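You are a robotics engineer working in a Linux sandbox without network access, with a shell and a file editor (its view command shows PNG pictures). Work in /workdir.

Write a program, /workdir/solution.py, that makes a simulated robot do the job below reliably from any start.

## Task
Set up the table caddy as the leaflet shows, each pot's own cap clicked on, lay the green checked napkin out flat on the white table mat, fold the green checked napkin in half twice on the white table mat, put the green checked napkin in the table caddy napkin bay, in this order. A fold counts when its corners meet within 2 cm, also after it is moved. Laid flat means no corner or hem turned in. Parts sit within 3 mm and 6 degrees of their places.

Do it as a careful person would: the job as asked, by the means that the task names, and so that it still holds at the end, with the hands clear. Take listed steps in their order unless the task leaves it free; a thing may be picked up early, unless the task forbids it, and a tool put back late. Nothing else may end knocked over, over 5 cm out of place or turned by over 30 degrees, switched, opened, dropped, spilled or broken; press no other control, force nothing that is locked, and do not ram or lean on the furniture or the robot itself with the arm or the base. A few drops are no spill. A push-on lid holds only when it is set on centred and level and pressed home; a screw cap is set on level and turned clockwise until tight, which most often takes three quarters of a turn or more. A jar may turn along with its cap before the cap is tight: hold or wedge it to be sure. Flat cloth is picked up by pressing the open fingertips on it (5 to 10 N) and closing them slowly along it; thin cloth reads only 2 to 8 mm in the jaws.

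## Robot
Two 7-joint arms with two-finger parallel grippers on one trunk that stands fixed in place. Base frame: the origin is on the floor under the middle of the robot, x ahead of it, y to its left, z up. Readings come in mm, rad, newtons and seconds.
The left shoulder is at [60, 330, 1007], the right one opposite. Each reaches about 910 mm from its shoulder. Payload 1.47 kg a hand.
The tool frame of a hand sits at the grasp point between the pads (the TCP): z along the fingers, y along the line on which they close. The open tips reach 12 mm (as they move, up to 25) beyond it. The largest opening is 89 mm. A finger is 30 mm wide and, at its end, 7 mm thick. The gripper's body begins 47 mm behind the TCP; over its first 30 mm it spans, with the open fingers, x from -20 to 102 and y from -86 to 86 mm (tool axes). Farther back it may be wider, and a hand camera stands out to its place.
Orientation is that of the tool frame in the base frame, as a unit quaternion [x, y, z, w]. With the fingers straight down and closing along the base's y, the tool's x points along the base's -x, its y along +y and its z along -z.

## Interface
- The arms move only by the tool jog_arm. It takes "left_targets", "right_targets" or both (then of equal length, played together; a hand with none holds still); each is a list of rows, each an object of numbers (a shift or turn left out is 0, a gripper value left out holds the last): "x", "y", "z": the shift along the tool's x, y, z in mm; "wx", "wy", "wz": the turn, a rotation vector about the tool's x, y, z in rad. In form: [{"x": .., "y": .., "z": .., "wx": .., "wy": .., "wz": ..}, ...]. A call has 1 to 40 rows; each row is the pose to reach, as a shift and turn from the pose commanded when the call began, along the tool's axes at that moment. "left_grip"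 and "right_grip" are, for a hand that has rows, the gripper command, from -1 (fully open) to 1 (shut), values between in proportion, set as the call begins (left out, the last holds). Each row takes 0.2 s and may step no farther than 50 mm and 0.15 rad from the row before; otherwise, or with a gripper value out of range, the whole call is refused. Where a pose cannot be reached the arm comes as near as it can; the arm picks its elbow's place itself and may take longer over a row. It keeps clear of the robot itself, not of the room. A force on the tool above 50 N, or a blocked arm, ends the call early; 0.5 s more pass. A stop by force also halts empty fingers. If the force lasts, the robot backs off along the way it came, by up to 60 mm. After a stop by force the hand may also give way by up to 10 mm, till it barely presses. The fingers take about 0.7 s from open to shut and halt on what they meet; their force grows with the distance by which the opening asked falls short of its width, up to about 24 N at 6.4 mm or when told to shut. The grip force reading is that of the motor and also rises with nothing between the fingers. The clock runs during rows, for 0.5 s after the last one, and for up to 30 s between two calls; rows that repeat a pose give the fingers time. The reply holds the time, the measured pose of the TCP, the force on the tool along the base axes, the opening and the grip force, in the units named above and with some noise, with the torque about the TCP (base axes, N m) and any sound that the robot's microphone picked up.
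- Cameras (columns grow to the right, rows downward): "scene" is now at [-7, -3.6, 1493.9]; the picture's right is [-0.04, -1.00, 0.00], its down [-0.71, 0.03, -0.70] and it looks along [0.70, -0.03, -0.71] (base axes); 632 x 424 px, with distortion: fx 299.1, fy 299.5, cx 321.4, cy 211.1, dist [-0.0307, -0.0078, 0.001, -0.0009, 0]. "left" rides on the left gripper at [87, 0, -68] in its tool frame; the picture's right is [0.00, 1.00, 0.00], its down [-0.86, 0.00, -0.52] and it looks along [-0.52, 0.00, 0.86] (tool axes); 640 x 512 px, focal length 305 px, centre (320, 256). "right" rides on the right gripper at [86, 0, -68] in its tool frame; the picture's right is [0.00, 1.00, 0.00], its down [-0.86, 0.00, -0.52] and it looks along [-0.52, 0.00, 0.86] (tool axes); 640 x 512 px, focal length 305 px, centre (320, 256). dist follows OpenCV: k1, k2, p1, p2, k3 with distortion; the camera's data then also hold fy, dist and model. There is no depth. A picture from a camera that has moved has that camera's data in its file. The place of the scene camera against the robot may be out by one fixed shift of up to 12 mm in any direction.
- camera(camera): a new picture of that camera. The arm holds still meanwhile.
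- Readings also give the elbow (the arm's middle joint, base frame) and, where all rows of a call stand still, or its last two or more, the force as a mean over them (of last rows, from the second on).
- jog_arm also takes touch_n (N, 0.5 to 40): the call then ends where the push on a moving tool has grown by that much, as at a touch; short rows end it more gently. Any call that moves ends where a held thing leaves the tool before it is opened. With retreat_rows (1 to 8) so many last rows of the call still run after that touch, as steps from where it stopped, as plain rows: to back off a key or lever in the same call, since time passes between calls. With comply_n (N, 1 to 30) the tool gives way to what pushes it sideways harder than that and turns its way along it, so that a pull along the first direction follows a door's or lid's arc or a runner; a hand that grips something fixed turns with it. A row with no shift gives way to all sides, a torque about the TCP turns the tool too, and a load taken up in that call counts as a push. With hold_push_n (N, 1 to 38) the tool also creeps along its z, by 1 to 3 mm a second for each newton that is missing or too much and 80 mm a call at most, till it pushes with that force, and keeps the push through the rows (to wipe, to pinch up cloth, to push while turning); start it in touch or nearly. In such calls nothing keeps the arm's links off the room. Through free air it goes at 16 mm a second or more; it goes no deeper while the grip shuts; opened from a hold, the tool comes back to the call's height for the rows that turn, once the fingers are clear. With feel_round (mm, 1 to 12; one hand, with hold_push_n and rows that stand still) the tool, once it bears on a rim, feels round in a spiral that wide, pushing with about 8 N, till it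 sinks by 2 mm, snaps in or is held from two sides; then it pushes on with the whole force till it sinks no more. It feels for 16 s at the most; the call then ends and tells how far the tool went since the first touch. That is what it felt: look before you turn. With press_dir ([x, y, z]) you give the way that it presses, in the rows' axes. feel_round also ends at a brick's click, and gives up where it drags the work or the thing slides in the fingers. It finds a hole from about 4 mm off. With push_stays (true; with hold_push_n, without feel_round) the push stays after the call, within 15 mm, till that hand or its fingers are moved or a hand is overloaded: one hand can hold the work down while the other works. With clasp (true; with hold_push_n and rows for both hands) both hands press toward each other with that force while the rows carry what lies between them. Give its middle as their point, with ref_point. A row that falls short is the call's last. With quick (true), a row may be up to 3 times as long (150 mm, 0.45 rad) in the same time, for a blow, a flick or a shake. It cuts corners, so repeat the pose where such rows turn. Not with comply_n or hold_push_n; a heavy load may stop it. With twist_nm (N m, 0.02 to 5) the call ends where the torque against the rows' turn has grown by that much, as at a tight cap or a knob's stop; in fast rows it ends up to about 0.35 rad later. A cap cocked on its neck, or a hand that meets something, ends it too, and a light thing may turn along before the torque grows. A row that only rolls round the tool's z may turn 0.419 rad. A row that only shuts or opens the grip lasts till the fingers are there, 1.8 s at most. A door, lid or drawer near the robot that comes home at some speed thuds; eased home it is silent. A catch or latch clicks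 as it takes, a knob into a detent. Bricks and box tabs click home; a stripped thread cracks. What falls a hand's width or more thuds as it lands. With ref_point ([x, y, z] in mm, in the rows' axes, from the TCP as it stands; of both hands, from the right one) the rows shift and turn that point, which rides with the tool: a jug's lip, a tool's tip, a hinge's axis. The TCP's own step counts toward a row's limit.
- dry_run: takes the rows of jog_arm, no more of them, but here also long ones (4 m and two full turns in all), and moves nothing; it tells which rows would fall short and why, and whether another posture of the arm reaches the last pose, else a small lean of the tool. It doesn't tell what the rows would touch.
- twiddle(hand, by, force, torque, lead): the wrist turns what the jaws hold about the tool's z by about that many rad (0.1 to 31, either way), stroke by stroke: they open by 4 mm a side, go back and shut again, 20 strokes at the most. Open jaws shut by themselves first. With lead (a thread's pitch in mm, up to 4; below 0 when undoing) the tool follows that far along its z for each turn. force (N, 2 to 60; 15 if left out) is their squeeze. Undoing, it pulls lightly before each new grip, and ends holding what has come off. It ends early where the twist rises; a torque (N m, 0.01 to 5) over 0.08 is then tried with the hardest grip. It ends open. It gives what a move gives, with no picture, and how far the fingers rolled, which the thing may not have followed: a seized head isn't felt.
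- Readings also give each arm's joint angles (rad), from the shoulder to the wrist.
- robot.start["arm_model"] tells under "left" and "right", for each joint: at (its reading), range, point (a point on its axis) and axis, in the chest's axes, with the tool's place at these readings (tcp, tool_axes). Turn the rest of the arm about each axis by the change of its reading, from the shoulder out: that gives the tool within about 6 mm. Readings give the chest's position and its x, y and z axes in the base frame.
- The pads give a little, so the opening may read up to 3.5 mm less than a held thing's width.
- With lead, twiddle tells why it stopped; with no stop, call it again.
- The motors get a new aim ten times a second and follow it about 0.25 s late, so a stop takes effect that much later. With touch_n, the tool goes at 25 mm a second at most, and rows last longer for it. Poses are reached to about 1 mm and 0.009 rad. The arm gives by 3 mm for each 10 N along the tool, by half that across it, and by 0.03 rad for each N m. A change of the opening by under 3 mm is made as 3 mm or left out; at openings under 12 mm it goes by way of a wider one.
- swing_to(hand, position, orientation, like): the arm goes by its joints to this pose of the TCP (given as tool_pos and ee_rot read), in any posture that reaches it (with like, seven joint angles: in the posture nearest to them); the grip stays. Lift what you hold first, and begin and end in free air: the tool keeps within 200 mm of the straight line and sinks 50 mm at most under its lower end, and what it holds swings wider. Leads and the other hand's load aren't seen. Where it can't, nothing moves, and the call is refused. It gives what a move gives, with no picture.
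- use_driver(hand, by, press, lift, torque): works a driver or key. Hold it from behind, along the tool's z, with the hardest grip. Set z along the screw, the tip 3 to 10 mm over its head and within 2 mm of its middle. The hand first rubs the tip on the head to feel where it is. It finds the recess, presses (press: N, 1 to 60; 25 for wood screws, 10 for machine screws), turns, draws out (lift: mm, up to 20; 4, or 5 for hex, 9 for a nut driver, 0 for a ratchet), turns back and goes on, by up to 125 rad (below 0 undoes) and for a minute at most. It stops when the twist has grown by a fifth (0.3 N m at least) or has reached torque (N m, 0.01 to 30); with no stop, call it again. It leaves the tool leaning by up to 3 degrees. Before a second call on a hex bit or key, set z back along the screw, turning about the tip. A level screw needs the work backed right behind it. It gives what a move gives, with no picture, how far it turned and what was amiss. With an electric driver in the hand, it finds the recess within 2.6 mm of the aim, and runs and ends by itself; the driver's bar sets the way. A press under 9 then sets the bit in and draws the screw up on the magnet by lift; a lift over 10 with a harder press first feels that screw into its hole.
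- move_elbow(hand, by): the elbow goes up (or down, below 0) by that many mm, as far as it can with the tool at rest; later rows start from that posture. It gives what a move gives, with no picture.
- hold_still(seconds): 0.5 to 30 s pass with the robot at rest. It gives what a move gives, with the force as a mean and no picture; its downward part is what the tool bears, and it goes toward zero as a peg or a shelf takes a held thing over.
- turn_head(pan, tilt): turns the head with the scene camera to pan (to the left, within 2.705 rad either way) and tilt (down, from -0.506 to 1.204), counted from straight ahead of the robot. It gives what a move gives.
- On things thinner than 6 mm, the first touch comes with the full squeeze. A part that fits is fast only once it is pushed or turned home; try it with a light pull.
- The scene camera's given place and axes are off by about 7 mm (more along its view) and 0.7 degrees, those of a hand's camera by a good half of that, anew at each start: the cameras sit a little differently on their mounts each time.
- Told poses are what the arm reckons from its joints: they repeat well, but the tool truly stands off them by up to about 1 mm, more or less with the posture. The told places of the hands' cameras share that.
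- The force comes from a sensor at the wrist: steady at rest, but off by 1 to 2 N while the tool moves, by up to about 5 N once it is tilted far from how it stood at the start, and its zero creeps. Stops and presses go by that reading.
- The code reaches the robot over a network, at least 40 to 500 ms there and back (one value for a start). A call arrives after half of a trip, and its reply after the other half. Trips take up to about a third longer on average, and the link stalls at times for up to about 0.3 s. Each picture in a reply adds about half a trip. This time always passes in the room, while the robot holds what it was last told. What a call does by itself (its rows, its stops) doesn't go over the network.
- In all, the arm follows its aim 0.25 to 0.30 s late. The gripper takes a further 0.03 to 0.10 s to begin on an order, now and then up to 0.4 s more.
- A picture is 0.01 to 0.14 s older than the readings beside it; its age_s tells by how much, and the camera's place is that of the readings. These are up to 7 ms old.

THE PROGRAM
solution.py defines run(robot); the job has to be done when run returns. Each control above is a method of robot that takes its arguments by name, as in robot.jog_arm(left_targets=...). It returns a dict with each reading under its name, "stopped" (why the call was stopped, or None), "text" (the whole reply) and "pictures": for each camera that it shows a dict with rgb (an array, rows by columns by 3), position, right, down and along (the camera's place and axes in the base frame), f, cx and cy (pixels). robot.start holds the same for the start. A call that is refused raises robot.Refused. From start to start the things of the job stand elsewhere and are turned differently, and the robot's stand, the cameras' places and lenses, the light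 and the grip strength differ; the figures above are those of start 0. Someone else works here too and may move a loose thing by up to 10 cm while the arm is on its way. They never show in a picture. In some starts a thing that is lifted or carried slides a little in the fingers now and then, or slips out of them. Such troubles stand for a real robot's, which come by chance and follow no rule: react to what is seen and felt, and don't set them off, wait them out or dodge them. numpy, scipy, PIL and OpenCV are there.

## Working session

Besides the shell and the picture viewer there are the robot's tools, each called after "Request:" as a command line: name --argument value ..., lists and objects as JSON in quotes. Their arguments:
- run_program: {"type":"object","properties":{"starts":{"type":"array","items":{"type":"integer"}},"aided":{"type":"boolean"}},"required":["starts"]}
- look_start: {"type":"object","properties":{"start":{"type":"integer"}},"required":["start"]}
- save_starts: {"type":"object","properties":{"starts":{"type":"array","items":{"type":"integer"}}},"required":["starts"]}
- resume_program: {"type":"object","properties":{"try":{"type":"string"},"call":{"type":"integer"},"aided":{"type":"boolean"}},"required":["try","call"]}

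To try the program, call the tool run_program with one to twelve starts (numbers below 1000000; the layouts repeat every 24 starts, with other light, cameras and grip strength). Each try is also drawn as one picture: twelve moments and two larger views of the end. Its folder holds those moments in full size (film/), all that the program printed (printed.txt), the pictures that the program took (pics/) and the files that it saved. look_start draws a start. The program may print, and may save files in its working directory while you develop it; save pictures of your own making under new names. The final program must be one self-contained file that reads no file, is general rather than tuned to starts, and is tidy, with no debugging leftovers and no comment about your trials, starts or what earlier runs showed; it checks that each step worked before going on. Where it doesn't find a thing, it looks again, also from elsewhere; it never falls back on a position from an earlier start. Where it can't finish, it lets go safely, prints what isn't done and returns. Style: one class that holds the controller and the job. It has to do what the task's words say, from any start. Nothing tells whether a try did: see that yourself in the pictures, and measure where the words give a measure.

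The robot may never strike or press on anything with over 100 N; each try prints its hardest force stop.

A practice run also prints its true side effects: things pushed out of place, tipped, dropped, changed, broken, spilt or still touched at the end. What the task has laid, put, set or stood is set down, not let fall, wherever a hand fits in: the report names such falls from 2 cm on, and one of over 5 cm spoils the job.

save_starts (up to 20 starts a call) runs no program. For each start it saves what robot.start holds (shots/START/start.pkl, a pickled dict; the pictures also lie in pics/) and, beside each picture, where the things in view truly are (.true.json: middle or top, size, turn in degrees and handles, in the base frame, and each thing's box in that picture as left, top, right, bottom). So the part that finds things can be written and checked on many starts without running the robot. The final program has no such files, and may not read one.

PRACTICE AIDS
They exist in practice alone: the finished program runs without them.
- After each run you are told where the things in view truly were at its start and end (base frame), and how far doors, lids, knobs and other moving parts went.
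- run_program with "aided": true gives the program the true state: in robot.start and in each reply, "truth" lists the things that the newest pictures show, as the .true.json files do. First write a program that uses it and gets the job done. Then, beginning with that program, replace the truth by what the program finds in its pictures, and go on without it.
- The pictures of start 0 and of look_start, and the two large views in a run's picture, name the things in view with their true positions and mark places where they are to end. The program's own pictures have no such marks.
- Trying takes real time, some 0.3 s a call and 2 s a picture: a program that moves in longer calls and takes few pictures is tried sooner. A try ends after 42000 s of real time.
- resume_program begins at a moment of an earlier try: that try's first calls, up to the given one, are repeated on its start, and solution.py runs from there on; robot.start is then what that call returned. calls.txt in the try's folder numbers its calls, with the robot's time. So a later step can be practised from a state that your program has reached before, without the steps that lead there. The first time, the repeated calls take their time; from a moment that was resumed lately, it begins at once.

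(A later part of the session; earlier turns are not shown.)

```bash
cd /workdir && cat src/a_head.py src/b_arms.py
```

```text
"""Set up the table caddy, then spread the napkin, fold it twice and lay it in the caddy's bay.

Lengths are in mm and angles in degrees, in the robot's base frame. A hand's pose is
[x, y, z, yaw, lean x, lean y]: the place of its closed fingertips, the heading of its camera
side, and the way and angle that the fingers point off straight down.
"""
import cv2
import numpy as np
from scipy.ndimage import gaussian_filter1d, median_filter
from scipy.optimize import least_squares
from scipy.spatial.transform import Rotation

LEFT, RIGHT = 'left', 'right'
HANDS = (LEFT, RIGHT)
SIDE = {LEFT: 1, RIGHT: -1}
SHOULDER = {LEFT: np.array([60., 330., 1007.]), RIGHT: np.array([60., -330., 1007.])}
UPPER_ARM, FOREARM, WRIST_OFFSET, WRIST_TO_TIP = 297.7, 351.2, 76., 271.
TIP = 24.                        # from the TCP to the closed fingertips
CAMERA = np.array([86., 0., -68. - TIP])
WIDE = 89.
UP = np.array([0., 0., 1.])

# Heights of the table, the parts board, the caddy's floor, its wells' rim and a fitted cap's foot.
TABLE, BOARD, FLOOR, RIM, CAP_SEAT = 740., 748., 746., 762., 797.
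WELL_PITCH, WELLS_TO_BAY = 66., 134.
MAT, NAPKIN, STRIPE = 380., 333., 9.         # the mat's and the napkin's side, a pale stripe's width
COLOURS = ('white', 'red', 'green')          # salt, pepper, picks: the leaflet's order, left to right
CAP_HOLES = {'white': (8, 7.3), 'red': (8, 7.3), 'green': (1, 9.)}   # count, distance from the middle

# Folding: how far a hem hangs over the table's edge, and how the fingers take it and let it go.
OVERHANG, SCOOP_TILT, SCOOP_OPENING = 19., 50, 52
SPLAY = {LEFT: 0, RIGHT: 16}
SCOOP_POSTURE = {LEFT: [1.1, 0.6, -0.7, 2.6, 0.1, -0.7, 2.1], RIGHT: [1.2, 0.6, -0.55, 2.5, 0., -0.7, 2.3]}
RELEASE_Z, RELEASE_OPENING, TAB_FALL = 760, 24, 37
RELEASE = ((8, 0, 10), (12, 0, 45), (-30, 0, 110))
BAY_SPLAY = 5
BAY_WAY = ((280, 925, 0), (260, 900, 0), (170, 865, 10), (90, 815, 25), (20, 790, 28), (-56, 768, 28))
LAY = (((375, 1070), (372, 1052)), 35, ((255, 1000), (20, 775), (-10, 756)), 35)
PARK = (680, 390)

# Round things as convex pieces, each a list of rings (radius, height).
NECK = [[(15, 49.8), (15, 58.4), (13.6, 60)], [(11.9, 60)]]
SHAPES = {
    'pot': [[(17.4, 0), (17.9, 1), (17.9, 49.8)]] + NECK,
    'sunk pot': [[(17.9, RIM - FLOOR), (17.9, 49.8)]] + NECK,
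    'cap': [[(18, 0), (17.6, 12.1), (16.1, 14)], [(16.1, 14)]],
    'well': [[(18.6, 0)]],
}
CIRCLE = np.array([[np.cos(a), np.sin(a), 0] for a in np.linspace(0, 2 * np.pi, 48, endpoint=False)])

# The table as a grid of places to search.
CELL = 2.
GRID = np.stack(np.meshgrid(np.arange(440, 1020, CELL), np.arange(-680, 560, CELL), indexing='ij'), -1)


def unit(v):
    return np.asarray(v, float) / max(np.linalg.norm(v), 1e-9)


def gap(a, b):
    """Distance between two places, seen from above."""
    return float(np.hypot(a[0] - b[0], a[1] - b[1]))


def heading(v):
    return float(np.degrees(np.arctan2(v[1], v[0])))


def toward(angle):
    return np.array([np.cos(np.radians(angle)), np.sin(np.radians(angle))])


def wrap(angle, period=360):
    return (angle + period / 2) % period - period / 2


def pose(xy, z, yaw, lean=(0, 0)):
    return np.array([xy[0], xy[1], z, yaw, lean[0], lean[1]], float)


def moved(q, shift):
    return q + np.r_[shift, np.zeros(len(q) - len(shift))]


def raised(q, dz):
    return moved(q, dz * UP)


def attitude(q):
    """The tool frame's orientation at a pose."""
    return (Rotation.from_rotvec([q[5], -q[4], 0], degrees=True)
            * Rotation.from_euler('xz', [180, q[3]], degrees=True))


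class CaddyJob:
    """Drives both arms through the job. A step that goes wrong raises RuntimeError and is tried again."""

    def __init__(self, robot):
        self.robot = robot
        self.state = dict(robot.start)
        self.heard_snap = False
        self.mount = np.zeros(6)         # how the right camera sits off its told place
        self.caddy = None                # (middle well, heading from the wells into the bay)
        self.slots = ['well'] * 3        # what tops each well: 'well', 'sunk pot' or 'cap'
        self.parts = {}                  # (kind, colour): foot of a part that is still loose
        self.board_yaw = 0.
        self.carried = None              # (foot in the tool frame, where it was taken from)
        self.mat = self.edge = None      # the mat's middle, the x of the table's front edge

    # ------------------------------------------------------------------ arms

    def call(self, name, **args):
        try:
            reply = getattr(self.robot, name)(**args)
        except self.robot.Refused as refusal:
            raise RuntimeError(f'{name} was refused: {refusal}') from refusal
        self.state.update(reply)
        self.heard_snap |= any('heard' in line and ('snap' in line or 'click' in line)
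                               for line in reply['text'].splitlines())
        return reply

    def frame(self, hand):
        return np.array(self.state[hand + '_tool_pos'], float), Rotation.from_quat(self.state[hand + '_ee_rot'])

    def width(self, hand):
        return self.state[hand + '_grip_width']

    def at(self, hand):
        """The hand's measured pose."""
        tcp, turn = self.frame(hand)
        return self.pose_of(hand, tcp + TIP * turn.apply(UP), turn)

    @staticmethod
    def pose_of(hand, tip, turn):
        """The pose with the fingertips at a place and the tool frame turned so."""
        fingers = turn.apply(UP)
        lean = unit(fingers[:2]) * np.degrees(np.arccos(np.clip(-fingers[2], -1, 1)))
        upright = Rotation.from_rotvec([lean[1], -lean[0], 0], degrees=True).inv() * turn
        outward = heading(tip - SHOULDER[hand])
        return pose(tip, tip[2], outward + wrap(heading(upright.apply([1, 0, 0])) - outward), lean)

    @staticmethod
    def posture(hand, q):
        """How far the wrist is from the shoulder at a pose, and how far the upper arm tips forward."""
        fingers = attitude(q).apply(UP)
        wrist = q[:3] - WRIST_TO_TIP * fingers - SHOULDER[hand]
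        wrist -= WRIST_OFFSET * unit(wrist - fingers * (wrist @ fingers))
        span = np.linalg.norm(wrist)
        bend = (UPPER_ARM ** 2 + span ** 2 - FOREARM ** 2) / (2 * UPPER_ARM * span)
        return span, np.degrees(np.arccos(wrist[2] / span) - np.arccos(np.clip(bend, -1, 1)))

    def within_reach(self, hand, q, span):
        """The pose, leant outward till the arm reaches it or inward till the elbow stays in front."""
        if span is None:
            return q
        q = q.copy()
        offset = q[:3] - SHOULDER[hand]
        outward = unit(offset[:2])
        most = 74 + heading([np.linalg.norm(offset[:2]), offset[2]])
        while self.posture(hand, q)[0] > span and q[4:] @ outward < most:
            q[4:] += 0.5 * outward
        while self.posture(hand, q)[1] < 26.2 and self.posture(hand, q)[0] < span - 3 and q[4:] @ outward > -40:
            q[4:] -= 0.5 * outward
        return q

    def rows_along(self, paths, step, span):
        """Tool frames, a row apart, along each hand's list of poses; span None keeps their leans."""
        def frames(poses):
            return {h: (q[:3] - TIP * attitude(q).apply(UP), attitude(q)) for h, q in poses.items()}

        def pieces(a, b, length, angle):
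            return int(np.ceil(max(max(np.linalg.norm(b[h][0] - a[h][0]) / length,
                                       (a[h][1].inv() * b[h][1]).magnitude() / angle, 1e-6) for h in a)))

        here = {h: self.at(h) for h in paths}
        knots = [{h: self.frame(h) for h in paths}]
        for leg in zip(*paths.values()):
            there = {h: self.within_reach(h, q, span) for h, q in zip(paths, leg)}
            count = max(pieces(frames(here), frames(there), step, 0.14),
                        *(int(abs(there[h][3] - here[h][3]) / 8) + 1 for h in paths))
            knots += [frames({h: self.within_reach(h, here[h] + (there[h] - here[h]) * i / count, span and span + 15)
                              for h in paths}) for i in range(1, count)] + [frames(there)]
            here = there
        rows = []
        for a, b in zip(knots, knots[1:]):
            count = pieces(a, b, min(49, 1.3 * step), 0.147)
            rows += [{h: (a[h][0] + (b[h][0] - a[h][0]) * i / count,
                          a[h][1] * Rotation.from_rotvec((a[h][1].inv() * b[h][1]).as_rotvec() * i / count))
                      for h in paths} for i in range(1, count + 1)]
        return rows

    def jog(self, rows, grip, **options):
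        """Play rows of tool frames in one call; grip is the opening that all its hands take."""
        for hand in rows[0]:
            tcp, turn = self.frame(hand)
            steps = [np.r_[turn.inv().apply(row[hand][0] - tcp), (turn.inv() * row[hand][1]).as_rotvec()] for row in rows]
            options[hand + '_targets'] = [dict(zip(('x', 'y', 'z', 'wx', 'wy', 'wz'), s.tolist())) for s in steps]
            if grip is not None:
                options[hand + '_grip'] = 1 - 2 * grip / WIDE
        return self.call('jog_arm', **options)['stopped']

    def move(self, paths, grip=None, step=48, span=605, wait=0, **options):
        """Take the hands through their poses in free air, after so many rows of waiting for the grip."""
        rows = [{h: self.frame(h) for h in paths}] * wait + self.rows_along(paths, step, span)
        while rows:
            stopped = self.jog(rows[:40], grip, **options)
            if stopped:
                raise RuntimeError(f'a move was stopped: {stopped}')
            rows = rows[39:] if len(rows) > 40 else []

    def shift(self, shifts, rows=1, grip=None, **options):
        """Shift the hands in straight lines; returns why the call ended early, if it did."""
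        start = {h: self.frame(h) for h in shifts}
        return self.jog([{h: (start[h][0] + np.asarray(shifts[h], float) * i / rows, start[h][1]) for h in shifts}
                         for i in range(1, rows + 1)], grip, **options)

    def grip(self, hand, opening):
        self.shift({hand: 0 * UP}, grip=opening)

    def rise(self, hands, z, grip=None):
        """Take the hands straight up to at least this height."""
        for _ in range(3):
            lacking = {h: max(z - self.at(h)[2], 0) * UP for h in hands}
            most = max(shift[2] for shift in lacking.values())
            if most < 5 or not self.shift(lacking, int(most / 40) + 1, grip):
                return

    def press_down(self, hand):
        """Straight down, in the hand's tool axes."""
        return self.frame(hand)[1].inv().apply(-UP).tolist()

    def swing(self, hand, q, like=None):
        """Go to a pose by the joints, ending near the given joint angles, else with the elbow up and in front."""
        if like is None:
            q = self.within_reach(hand, q, 605)
            outward = heading(q[:3] - SHOULDER[hand])
            like = [-SIDE[hand] * np.radians(outward), 0.4, 0, 1.4, 0, 1.0, SIDE[hand] * np.radians(wrap(q[3] - outward))]
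        try:
            self.call('swing_to', hand=hand, position=(q[:3] - TIP * attitude(q).apply(UP)).tolist(),
                      orientation=attitude(q).as_quat().tolist(), like=like)
        except RuntimeError:
            self.move({hand: [q]}, span=None)
```

```bash
cd /workdir && cat src/e_cloth_sight.py src/f_cloth_hands.py
```

```text
    # ------------------------------------------------------------------ finding the mat and the napkin

    def look_down(self, place):
        """A picture from over a place, or from as near to it as the right hand gets."""
        self.move({RIGHT: [self.view_from(np.r_[np.clip(place, (560, -250), (700, 130)), 1130], 45)]}, WIDE, span=618)
        return self.look()

    def find_mat(self):
        """Find the middle of the mat and, before it, the table's front edge."""
        for place in ((660, 80), (700, -40), (600, 130)):
            pic = self.look_down(place)
            plan, shown = self.plan_view(pic, pic['log'], TABLE)
            red, green, blue = np.moveaxis(plan, 2, 0)
            shown &= green < red + 0.1
            wood, bright = np.percentile((blue - red)[shown], 20), np.percentile(green[shown], 90)
            white = (blue - red > wood + 0.3) & (green > bright - 0.45)
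            size = int(MAT / CELL) | 1
            fits = cv2.blur((white - 0.5) * shown, (size, size), borderType=cv2.BORDER_CONSTANT)
            mat = GRID.reshape(-1, 2)[fits.argmax()]
            x, y = np.arange(-100, -12, 0.5) + mat[0] - MAT / 2, np.arange(-MAT / 2, MAT / 2, 4) + mat[1]
            points = np.stack(np.meshgrid(x, y, TABLE), -1)[:, :, 0]
            points = points[self.in_view(pic, points).all(1)]
            if fits.max() > 0.25 and len(points) > 10:
                steps = np.diff(gaussian_filter1d(self.sample(pic['log'], self.project(pic, points)), 2, axis=1), axis=1)
                self.mat, self.edge = mat, x[np.median(np.linalg.norm(steps, axis=2), axis=0).argmax()] + 0.25
                return
        raise RuntimeError('the mat was not found')

    def green_outline(self, pic):
        """The rim of the largest green patch, anticlockwise, and the share of it that is hidden; or None."""
        plan, shown = self.plan_view(pic, pic['log'][..., 1] - pic['log'][..., 0], TABLE + 3)
        shown &= GRID[..., 0] > self.edge - 30
        if np.sum(shown & (plan > 0.12)) < 500:
            return None
        green = shown & (plan > np.percentile(plan[shown & (plan > 0.12)], 75) - 0.24)
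        green = cv2.morphologyEx(green.astype(np.uint8), cv2.MORPH_OPEN, np.ones((3, 3)))
        green = cv2.morphologyEx(green, cv2.MORPH_CLOSE, cv2.getStructuringElement(cv2.MORPH_ELLIPSE, (13, 13)))
        rim = max(cv2.findContours(green, cv2.RETR_EXTERNAL, cv2.CHAIN_APPROX_NONE)[0], key=cv2.contourArea)
        if cv2.contourArea(rim) * CELL ** 2 < 0.06 * NAPKIN ** 2:
            return None
        rows, columns = rim[:, 0, 1], rim[:, 0, 0]
        return GRID[rows, columns], 1 - cv2.erode(shown.astype(np.uint8), np.ones((5, 5)))[rows, columns].mean()

    def see_napkin(self, place):
        """A picture of the whole napkin and its outline; looks from elsewhere if it isn't at the place."""
        others = [self.mat, self.mat + (0, 200), self.mat - (150, 0), self.mat - (0, 300)]
        best = None
        while others:
            pic = self.look_down(place)
            found = self.green_outline(pic)
            if found is None:
                place = others.pop(0)
                continue
            if found[1] < 0.2 or best:
                return (pic, found[0]) if not best or found[1] < best[2] else best[:2]
            best, place = (pic, *found), found[0].mean(0) - 20
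        raise RuntimeError('the napkin was not found')

    @staticmethod
    def walk(outline, start, distance):
        """The point of an outline that far from its point near start, anticlockwise if above 0."""
        ahead = np.roll(outline, -np.argmin(np.linalg.norm(outline - start, axis=1)), axis=0)[::1 if distance > 0 else -1]
        return ahead[np.argmax(np.linalg.norm(ahead - start, axis=1) >= abs(distance))]

    def tips(self, outline):
        """The outline's tips as (place, direction they point in), the most promising first."""
        middle, found = outline.mean(0), []
        for tip in cv2.convexHull(outline.astype(np.float32))[:, 0].astype(float):
            out = tip - (self.walk(outline, tip, 45) + self.walk(outline, tip, -45)) / 2
            found.append((np.linalg.norm(out) + 0.1 * gap(tip, middle) + 8 * unit(out)[0], tip, heading(out)))
        found.sort(key=lambda entry: -entry[0])
        return [(tip, way) for i, (_, tip, way) in enumerate(found) if all(gap(tip, other) > 40 for _, other, _ in found[:i])]

    def has_stripe(self, pic, hem, outward):
        """Whether a pale stripe of the check runs along outside the green at these points."""
        offsets = np.arange(-42, 14.)
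        points = hem[:, None] + offsets[:, None] * outward
        colours = np.median(self.sample(pic['log'], self.project(pic, np.dstack([points, np.full(points.shape[:2], TABLE + 2)]))), axis=0)
        stripe, band, beyond = colours[colours[offsets < -5, 0].argmax()], colours[offsets == 5][0], colours[-1]
        return np.abs(band - stripe).max() < min(0.17, np.abs(band - beyond).max())

    def corners(self, pic, outline):
        """A four-cornered outline's near and far corners, each left and right, and the most that one is cut off."""
        box = cv2.boxPoints(cv2.minAreaRect(outline.astype(np.float32))).astype(float)
        box = box[np.argsort([heading(corner - box.mean(0)) for corner in box])]
        lines = []
        for a, b in zip(box, np.roll(box, -1, axis=0)):
            length, along = gap(a, b), unit(b - a)
            outward = np.array([along[1], -along[0]])
            s, d = (outline - a) @ along, (outline - a) @ outward
            steps = np.arange(22, length - 21, 3.)
            depth = median_filter([d[np.abs(s - step) < 2.5].max() for step in steps], 7) + CELL / 2
            stripe = STRIPE * self.has_stripe(pic, a + steps[:, None] * along + depth[:, None] * outward, outward)
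            for end in (steps < 80, steps > length - 80):
                slope, offset = np.polyfit(steps[end], depth[end], 1)
                normal = unit(outward - slope * along)
                lines.append((*normal, normal @ (a + offset * outward), stripe))
        pairs = np.roll(lines, 1, axis=0).reshape(4, 2, 4)
        green, whole = (np.linalg.solve(pairs[..., :2], pairs[..., 2:3] + k * pairs[..., 3:])[..., 0] for k in (0, 1))
        cut = np.linalg.norm(green[:, None] - outline, axis=2).min(1)
        return whole[[[3, 0], [2, 1]],], cut[[[3, 0], [2, 1]],]

    # ------------------------------------------------------------------ handling cloth

    @staticmethod
    def standing(xy, yaw, lean):
        """The pose that stands the fingertips on the table."""
        q = pose(xy, TABLE + 1, yaw, lean)
        return raised(q, np.abs(attitude(q).as_matrix()[2, :2]) @ (15, 7))

    def least_lean(self, hand, xy, way):
        """How far the fingers must lean along a given way to reach a place on the table."""
        for lean in sorted(range(-45, 58), key=abs):
            if self.posture(hand, self.standing(xy, way, lean * toward(way)))[0] < 614:
                return lean
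        raise RuntimeError('the napkin is out of reach')

    def hover(self, spots, opening):
        self.move({h: [raised(q, 85), raised(q, 14)] for h, q in spots.items()}, opening, span=640)

    def press_on(self, hands, force):
        """Stand the hands' fingertips on the cloth under them. Returns the options that keep up the push."""
        for hand in hands:
            self.shift({hand: -40 * UP}, touch_n=3.5)
        push = {'hold_push_n': force, 'press_dir': unit(np.mean([self.press_down(h) for h in hands], axis=0)).tolist()}
        self.shift({h: 0 * UP for h in hands}, 3, **push)
        return push

    def pinch(self, spots, opening=44):
        """Pinch up the cloth at each hand's (place, yaw), in a ridge along that yaw."""
        self.hover({h: self.standing(xy, yaw, self.least_lean(h, xy, yaw) * toward(yaw))
                    for h, (xy, yaw) in spots.items()}, opening)
        for hand in spots:
            self.shift({hand: 0 * UP}, grip=0, **self.press_on([hand], 7))
        self.shift({h: 25 * UP for h in spots}, 2, 0)
        self.check_cloth(spots)

    def check_cloth(self, hands):
        if any(self.width(hand) < 0.8 for hand in hands):
            raise RuntimeError('the napkin is not in the fingers')

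    def drag(self, paths):
        """Slide the cloth over the table under the shut fingertips."""
        self.hover({h: path[0] for h, path in paths.items()}, 0)
        push = self.press_on(paths, 6)
        paths = {h: [raised(q, self.at(h)[2] - path[0][2]) for q in path[1:]] for h, path in paths.items()}
        self.move(paths, step=14, span=None, **push)
        self.rise(paths, TABLE + 85)

    def slide(self, ends, way, yaws):
        """Slide the cloth from one place to another under each hand, the fingers leaning a given way."""
        lean = max(self.least_lean(h, xy, way) for h in ends for xy in ends[h]) * toward(way)
        self.drag({h: [self.standing(xy, yaws[h], lean) for xy in ends[h]] for h in ends})

    @staticmethod
    def abreast(x, y, z, apart, yaws):
        """Poses for both hands side by side."""
        return [pose((x, y + SIDE[hand] * apart / 2), z, yaw) for hand, yaw in zip(HANDS, yaws)]

    def carry_cloth(self, pairs, step=48, span=605):
        """Take both hands, with the cloth in them, through pairs of poses."""
        self.move(dict(zip(HANDS, zip(*pairs))), step=step, span=span)
        self.check_cloth(HANDS)

    def stretch(self, most):
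        """Draw the hands apart till the cloth is taut. Returns how far apart they are then."""
        between = self.at(LEFT)[:3] - self.at(RIGHT)[:3]
        each = (most - np.linalg.norm(between)) / 2
        self.shift({h: SIDE[h] * each * unit(between) for h in HANDS}, int(each / 5), touch_n=3)
        self.check_cloth(HANDS)
        return gap(self.at(LEFT), self.at(RIGHT))

    def slanted(self, hand, x, y, z, tilt, splay):
        """A pose whose pads keep a hem along the table's edge, the fingers tipped forward and splayed to the left."""
        turn = (Rotation.from_euler('xy', [splay, -tilt], degrees=True)
                * Rotation.from_euler('xz', [180, SIDE[hand] * 90], degrees=True))
        return self.pose_of(hand, np.array([x, y, z]), turn)

    def scoop(self, places):
        """Take the hem that hangs over the table's edge by its faces, with each hand at its (y, splay)."""
        lower_tip = np.array([(-35, 30), (-35, -32), (-15, -28), (-5, -16), (-4, 4)]) + (self.edge, TABLE)
        paths = {}
        for hand, (y, splay) in places.items():
            tips = lower_tip + SCOOP_OPENING / 2 * toward(SCOOP_TILT) + (4 - splay / 4) * toward(SCOOP_TILT - 90)
            paths[hand] = [self.slanted(hand, x, y, z, SCOOP_TILT, splay) for x, z in tips]
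        for hand in sorted(places, reverse=True):
            self.swing(hand, raised(paths[hand][0], 70), SCOOP_POSTURE[hand])
        self.move({h: path[:1] for h, path in paths.items()}, SCOOP_OPENING, span=None)
        self.move({h: path[1:] for h, path in paths.items()}, step=12, span=None)
        self.shift({h: 0 * UP for h in places}, grip=0)
        self.check_cloth(places)

    def park(self):
        self.swing(LEFT, pose(PARK, 900, 0))
```

```bash
cd /workdir && cat src/g_napkin.py src/z_job.py dev/c2.py dev/hook.py
```

```text
    # ------------------------------------------------------------------ the napkin

    def draw_out(self, choice):
        """Take a tip of the heap in the left hand and trail the napkin over the mat like a kite."""
        _, outline = self.see_napkin(self.mat + (0, 200))
        tips = self.tips(outline)
        tip, way = tips[choice % len(tips)]
        yaw = way - 30
        self.move({RIGHT: [pose((600, -330), 960, 0)]})
        self.pinch({LEFT: (tip - 20 * toward(way), yaw)})
        x, y = self.mat - (75, 0)
        self.move({LEFT: [moved(pose(self.at(LEFT), 900, yaw), -45 * toward(way)), pose((x, y - 150), 1180, 65),
                          pose((x, y - 120), 1140, 65), pose((x, y + 20), 1080, 65), pose((x, y + 295), 770, 60)]})
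        self.check_cloth([LEFT])

    def open_out(self):
        """Hold the kite's far hem too and lay the napkin down away from the robot, which bares a second corner."""
        _, outline = self.see_napkin(self.mat - (75, -20))
        tail = outline[np.linalg.norm(outline - self.at(LEFT)[:2], axis=1).argmax()]
        along = unit(self.walk(outline, tail, 90) - self.walk(outline, tail, 20))
        inward = toward(heading(along) + 90)
        straight = 90
        while straight < 200 and abs((self.walk(outline, tail, straight + 10) - self.walk(outline, tail, 50)) @ inward) < 12:
            straight += 10
        self.pinch({RIGHT: (self.walk(outline, tail, max(80, straight - 35)) + 15 * inward, heading(along))}, 50)
        y, yaws = self.mat[1] + 60, (30, 10)
        self.carry_cloth([[moved(self.at(h), (-15, 0, 120)) for h in HANDS], self.abreast(610, y, 1050, 290, yaws)])
        apart = self.stretch(420) - 8
        self.carry_cloth([self.abreast(self.edge + dx, y + dy, z, apart, yaws) for dx, dy, z in
                          ((-25, 0, 1010), (-25, 0, 950), (95, 0, 890), (285, 10, 790), (345, 10, 760))], 38)
        self.move({RIGHT: [moved(self.at(RIGHT), (-25, -10, 60))]}, 60, wait=1)

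    def take_second_corner(self):
        _, outline = self.see_napkin(self.mat - (45, 0))
        corner = outline[outline[:, 0].argmin()]
        hem = heading(self.walk(outline, corner, -110) - self.walk(outline, corner, -20))
        self.pinch({RIGHT: (corner + 12 * toward(hem) + 23 * toward(hem - 90), hem)})
        self.carry_cloth([[moved(self.at(LEFT), (-60, -20, 150)), moved(self.at(RIGHT), (20, -60, 150))],
                          self.abreast(700, self.lane() + 25, 1085, 260, (90, 90))])

    def take_near_corners(self, corners):
        """Lift a napkin that lies open, but not flat, by its near corners."""
        near, far = corners
        across = unit(near[0] - near[1])
        self.pinch({h: (near[i] + 30 * unit(far[i] - near[i]) - 20 * SIDE[h] * across, heading(across))
                    for i, h in enumerate(HANDS)})
        self.carry_cloth([[moved(self.at(h), (40, 0, 150)) for h in HANDS],
                          self.abreast(700, self.lane() + 25, 1085, 260, (90, 90))])

    def lay_toward_robot(self):
        """Lay the napkin down from two held corners and let these hang off the table's edge, where they straighten."""
        apart = self.stretch(350) - 5

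        def poses(*way):
            return [self.abreast(self.edge + dx, self.lane() + 25, z, apart, (90, 90)) for dx, z in way]

        self.carry_cloth(poses(*LAY[0]), LAY[1])
        self.carry_cloth(poses(*LAY[2]), LAY[3])
        self.move(dict(zip(HANDS, zip(*poses((-38, 765), (-33, 830), (92, 900))))), 36, 30, wait=1)
        self.park()

    def lane(self):
        """The y of the napkin's middle: as near the mat's as the caddy leaves room for."""
        middle, inward = self.caddy
        side = max((middle + depth * toward(inward) + 107 * toward(inward + 90))[1] for depth in (-40, 242))
        return max(self.mat[1] + 5, side + NAPKIN / 2 + 12)

    def see_corners(self, x, y=None):
        return self.corners(*self.see_napkin((x - 20, (self.lane() if y is None else y) - 15)))

    def pull_onto_mat(self):
        (_, far), _ = self.see_corners(self.edge + 150)
        across = unit(far[0] - far[1])
        ahead = toward(heading(across) - 90)
        goal = np.array([self.mat[0] + NAPKIN - MAT / 2 + 10 - 25, self.lane()])
        half = gap(*far) / 2 - 24
        self.slide({h: (corner - 25 * (ahead + SIDE[h] * across), goal + (0, SIDE[h] * half))
                    for h, corner in zip(HANDS, far)}, 14, {h: 14 for h in HANDS})
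        self.park()

    def fold_once(self, corners):
        """Lift the napkin by the middles of its sides, so that it hangs doubled, and lay it down so."""
        sides = corners.mean(0)
        across = unit(sides[0] - sides[1])
        self.pinch({h: (side - 20 * SIDE[h] * across, heading(across)) for h, side in zip(HANDS, sides)})
        apart = gap(self.at(LEFT), self.at(RIGHT))

        def poses(*way):
            return [[moved(q, (0, 0, 0, 0, lean)) for q in self.abreast(self.mat[0] + dx, self.lane() + 10, z, apart, (90, 90))]
                    for dx, z, lean in way]

        self.carry_cloth([[raised(self.at(h), 150) for h in HANDS]]
                         + poses((65, 915, 0), (55, 880, 0), (-55, 790, 30), (-145, 750, 30)), 28, 625)
        self.move(dict(zip(HANDS, zip(*poses((-180, 775, 30), (-185, 830, 30), (-115, 900, 0))))), 30, 25, wait=1)
        self.park()

    def hang_over_edge(self, corners, y):
        """Slide the napkin till its near hem hangs a little over the table's edge, square to it."""
        near, far = corners
        across = unit(near[0] - near[1])
        half = gap(*near) / 2 - 22
        self.slide({h: (near[i] + 42 * unit(far[i] - near[i]) - 22 * SIDE[h] * across,
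                        (self.edge - OVERHANG + 42, y + SIDE[h] * half)) for i, h in enumerate(HANDS)},
                   0, {h: SIDE[h] * 90 for h in HANDS})
        self.park()

    def fold_again(self, corners):
        """Carry the strip's near corners, which hang over the table's edge, onto the far ones."""
        near, far = corners
        self.scoop({h: (near[i][1] - 17 * SIDE[h], SPLAY[h]) for i, h in enumerate(HANDS)})
        ends = {h: np.array([far[i][0] - TAB_FALL, self.at(h)[1] + far[1][1] - near[1][1]]) for i, h in enumerate(HANDS)}
        tilt = next((t for t in range(10, SCOOP_TILT) if all(
            self.posture(h, self.slanted(h, x + 12, y, RELEASE_Z, t, SPLAY[h]))[0] < 622 for h, (x, y) in ends.items())), SCOOP_TILT)
        paths = {}
        for hand, end in ends.items():
            start = self.at(hand)
            paths[hand] = [self.slanted(hand, *(start[:2] + (end - start[:2]) * share), RELEASE_Z + height,
                                        SCOOP_TILT + (tilt - SCOOP_TILT) * min(share / 0.6, 1), SPLAY[hand])
                           for share, height in ((0.12, 40), (0.36, 110), (0.54, 112), (0.88, 36), (1, 0))]
        self.move(paths, step=22, span=None)
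        self.check_cloth(HANDS)
        self.move({h: [moved(path[-1], shift) for shift in RELEASE] for h, path in paths.items()}, RELEASE_OPENING, 20, None, wait=2)
        self.park()

    def turn_strip(self, corners, y):
        """Slide the once folded napkin round till its right end points at the robot."""
        left, right = corners.mean(0)
        start, goal = (left + right) / 2, np.array([self.edge + NAPKIN / 2 + 25, y])
        half, way = gap(left, right) / 2 - 32, heading(left - right)
        paths = {LEFT: [], RIGHT: []}
        for share in np.linspace(0, 1, 10):
            middle = start + (goal - start) * (min(share * 4, 1), share) + (0, 35 * np.sin(np.pi * share))
            yaw = way * (1 - share)
            for hand, lean in ((LEFT, min(77 * share, 35)), (RIGHT, 30 + 10 * share)):
                paths[hand].append(self.standing(middle + SIDE[hand] * half * toward(yaw), yaw, lean * toward(yaw)))
        self.drag(paths)
        self.move({h: [raised(q, 85) for q in path[-3::-3]] for h, path in paths.items()}, span=None)
        self.park()

    def over_bay(self, offset, z, tilt):
        """The right hand's pose that far left of the bay's middle, with the napkin's crease along the bay's side."""
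        middle, inward = self.caddy
        place = middle + WELLS_TO_BAY * toward(inward) + offset * toward(inward + 90)
        q = self.slanted(RIGHT, *place, z, tilt, BAY_SPLAY)
        return pose(place, z, wrap(q[3] + inward + 90), np.linalg.norm(q[4:]) * toward(heading(q[4:]) + inward + 90))

    def put_in_bay(self, corners):
        """Take the folded napkin by its crease and trail it over the caddy's side wall into the bay."""
        near, far = corners
        y = near.mean(0)[1]
        self.slide({RIGHT: (near.mean(0) + 42 * unit((far - near).sum(0)), (self.edge - OVERHANG + 42, y))}, 0, {RIGHT: -90})
        corners, _ = self.see_corners(self.edge + 80, y)
        self.scoop({RIGHT: (corners[..., 1].mean(), BAY_SPLAY)})
        x, y = self.at(RIGHT)[:2]
        self.move({RIGHT: [self.slanted(RIGHT, x + 45, y, 830, 25, BAY_SPLAY), self.slanted(RIGHT, x + 110, y, 925, 0, BAY_SPLAY),
                           self.over_bay(130, 985, 0)]}, step=25, span=635)
        pic = self.look()
        if not (self.track_caddy(pic, 2) or self.find_caddy([pic])):
            raise RuntimeError('the caddy was not found')
        self.move({RIGHT: [self.over_bay(*way) for way in BAY_WAY]}, step=25, span=635)
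        self.check_cloth([RIGHT])
        self.move({RIGHT: [self.over_bay(-68, 795, 28), self.over_bay(-72, 880, 28)]}, 30, 25, 635, wait=2)

    # ------------------------------------------------------------------ the job

    def let_go(self):
        """Set down what the hands hold and take them clear."""
        if self.carried and self.width(RIGHT) > 30:
            taken = self.carried[1]
            self.rise([RIGHT], 860)
            self.move({RIGHT: [pose(taken, 860, taken[3], taken[4:]), raised(taken, 18)]}, span=None)
            self.shift({RIGHT: -30 * UP}, 8, touch_n=4)
        self.carried = None
        self.grip(RIGHT, 58)
        self.rise(HANDS, 880)

    def attempt(self, step, tries, *args):
        """Do a step, starting it over from a new look if it goes wrong."""
        for tries_left in reversed(range(tries)):
            try:
                return step(*args)
            except RuntimeError as trouble:
                print('Trouble:', trouble)
                self.let_go()
                if not tries_left:
                    raise

    def set_up_caddy(self):
        self.swing(LEFT, pose((680, 390), 900, 0))
        self.swing(RIGHT, self.view_from((660, -340, 1060), -70))
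        self.attempt(self.survey, 2)
        if ('pot', 'white') in self.parts and ('pot', 'green') in self.parts:
            self.board_yaw = np.clip(heading(self.parts['pot', 'green'] - self.parts['pot', 'white']), -25, 25)
        for step in (self.put_pot, self.put_cap):
            for colour in COLOURS:
                self.attempt(step, 5, colour)

    def run(self):
        steps = [('set up the caddy', self.set_up_caddy)]
        for done, (_, step) in enumerate(steps):
            try:
                step()
            except RuntimeError:
                print('Not done:', ', '.join(name for name, _ in steps[done:]))
                return
        print('Done.')


def run(robot):
    CaddyJob(robot).run()
# napkin alone: lay variants (twice each), ridge fold, scoop fold, bay
def shot(job, name):
    r = job.robot.camera(camera='scene'); job.n += 1
    pickle.dump({'pic': r['pictures']['scene'], 'truth': r.get('truth')}, open(f'p{job.n:02d}_{name}.pkl', 'wb'))
    t = [t for t in r.get('truth') or [] if 'own_corners' in t]
    if t: log('   napkin', name, t[0]['own_corners'], t[0]['lies_open'], t[0]['top_z'])
def main(job):
    k = which(job.robot) % 12; G = globals()
    lays = [((((355, 1085), (353, 1050))), 35, ((305, 990), (115, 790), (-8, 756)), 35),
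            (((375, 1070), (372, 1052)), 25, ((255, 1000), (20, 775), (-10, 756)), 16),
            (((375, 1070), (372, 1052)), 25, ((255, 1000), (20, 775), (-10, 756)), 35),
            (((375, 1070), (372, 1015)), 25, ((270, 990), (20, 775), (-10, 756)), 35)]
    G['RELEASE_Z'], G['RELEASE_OPENING'] = ((760, 24), (759, 14))[k % 2]
    G['OVERHANG'] = (19., 22.)[k // 2 % 2]
    log('   VAR', k, 'lay', k % 4, (k + 1 + k // 4) % 4, OVERHANG, RELEASE_Z, RELEASE_OPENING)
    job.swing(LEFT, pose((680, 390), 900, 0)); job.swing(RIGHT, job.view_from((660, -340, 1060), -70))
    job.survey()
    job.find_mat(); log('   MAT', job.mat, job.edge, job.lane())
    sc = job.see_corners
    def see(tag, *a):
        job.tag = tag; r = sc(*a); log('   CORNERS', r[0].round().tolist(), r[1].round().tolist()); return r
    job.see_corners = lambda *a: see(job.tag or 'edge', *a)
    cc = job.check_cloth; seen = []
    def check(hands):
        who = chain()[:2]
        if who[0] in ('scoop', 'fold_again', 'put_in_bay'): shot(job, 'S' + who[0])
        if who == ['carry_cloth', 'lay_toward_robot']:
            seen.append(1)
            if len(seen) % 2: shot(job, 'Shang')
        cc(hands)
    job.check_cloth = check
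    job.draw_out(0); job.tag = 'kite'; job.open_out(); job.tag = 'mid'; job.take_second_corner()
    G['LAY'] = lays[k % 4]; job.lay_toward_robot(); job.tag = 'laid'; job.pull_onto_mat()
    job.take_near_corners(see('flat', job.mat[0])[0])
    G['LAY'] = lays[(k + 1 + k // 4) % 4]; job.lay_toward_robot(); job.tag = 'laid'; job.pull_onto_mat()
    job.fold_once(see('flat', job.mat[0])[0])
    y = job.lane() - 35
    job.turn_strip(see('fold1', job.mat[0] - 70)[0], y)
    job.hang_over_edge(see('turned', job.edge + 190, y)[0], y)
    job.fold_again(see('edge2', job.edge + 150, y)[0])
    job.put_in_bay(see('fold2', job.edge + 200, y)[0])
    job.tag = 'end'; job.look_down(job.caddy[0] + (100, 0))


# ---- development only
import pickle, sys, builtins, traceback
np.set_printoptions(precision=1, suppress=True, linewidth=200, legacy='1.25')
LOG = open('log.txt', 'w')
def log(*a): LOG.write(' '.join(map(str, a)) + '\n'); LOG.flush()
def print(*a): log('>>>', *a); builtins.print(*a)
def chain():
    f, out = sys._getframe(2), []
    while f:
        if f.f_code.co_name not in ('call', 'jog', 'attempt', 'run', 'look', '<module>') and isinstance(f.f_locals.get('self'), CaddyJob): out.append(f.f_code.co_name)
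        f = f.f_back
    return out
class Dev(CaddyJob):
    n = 0; calls = 0; truth = {}; tag = None
    def call(self, name, **a):
        try: r = super().call(name, **a)
        except RuntimeError as e: log('   ! REFUSED', str(e)[:200]); raise
        self.calls += 1; S = self.state
        self.truth = {**self.truth, **{t['name']: t for t in r.get('truth') or []}}
        notes = [l[:110] for l in r['text'].split('\n') if l != 'taken' and 'as much as was asked' not in l and not l.startswith(('time', 'left_', 'right_', 'chest', 'head', 'left joints', 'right joints', 'stops so', 'hardest press', 'the force on the tool changed'))]
        if name != 'camera':
            hs = [h for h in HANDS if h + '_targets' in a or a.get('hand') == h]
            log(f"#{self.calls} t={S['time']:.0f} {'<'.join(chain()[:2])}", *[f"{h[0]}{self.at(h).round().astype(int).tolist()} w={self.width(h)} Fz={S[h+'_force'][2]} e={round(S[h+'_elbow'][1])}".replace(', ', ',') for h in hs], *['! ' + l for l in notes])
            if S['left_elbow'][1] > 385 and LEFT in hs: log('   ! ELBOW', S['left_elbow'], S['left_joint angles'])
        return r
    def look(self):
        pic = super().look(); self.n += 1; name = self.tag or chain()[0]; self.tag = None
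        pickle.dump({'pic': self.state['pictures'][RIGHT], 'truth': self.state.get('truth'), 'mount': self.mount, 'read': {k: v for k, v in self.state.items() if k not in ('pictures', 'truth', 'text', 'arm_model')}}, open(f'p{self.n:02d}_{name}.pkl', 'wb'))
        t = [t for t in self.state.get('truth') or [] if 'napkin' in t['name'] and 'own_corners' in t]
        log(f'   look p{self.n:02d}_{name} after #{self.calls}')
        if t and self.mat is not None: log('   napkin', name, t[0]['own_corners'], t[0]['lies_open'], t[0]['top_z'])
        return pic
    def confirm(self, pic, kind, colour, foot, reach=7., rise=0.):
        r = super().confirm(pic, kind, colour, foot, reach, rise)
        if chain()[0] not in ('calibrate', 'track_caddy', 'find_parts'): log('   confirm', kind, colour, np.array(foot), '->', r, round(float(self.fit(pic, kind, foot, reach, rise)[1]), 2))
        return r
    def calibrate(self, pics): super().calibrate(pics); log('   mount', self.mount)
    def find_parts(self, pics): super().find_parts(pics); log('   caddy', self.caddy, {k[1][0] + k[0]: v[:2] for k, v in self.parts.items()})
    def wanted_turn(self, *a):
        r = super().wanted_turn(*a)
        if a: log('   turn', round(r, 1))
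        return r
def run(robot):
    job = Dev(robot)
    try: main(job)
    except Exception: log(traceback.format_exc()); builtins.print('CRASH', traceback.format_exc()[-60:])
def main(job): job.run()
```

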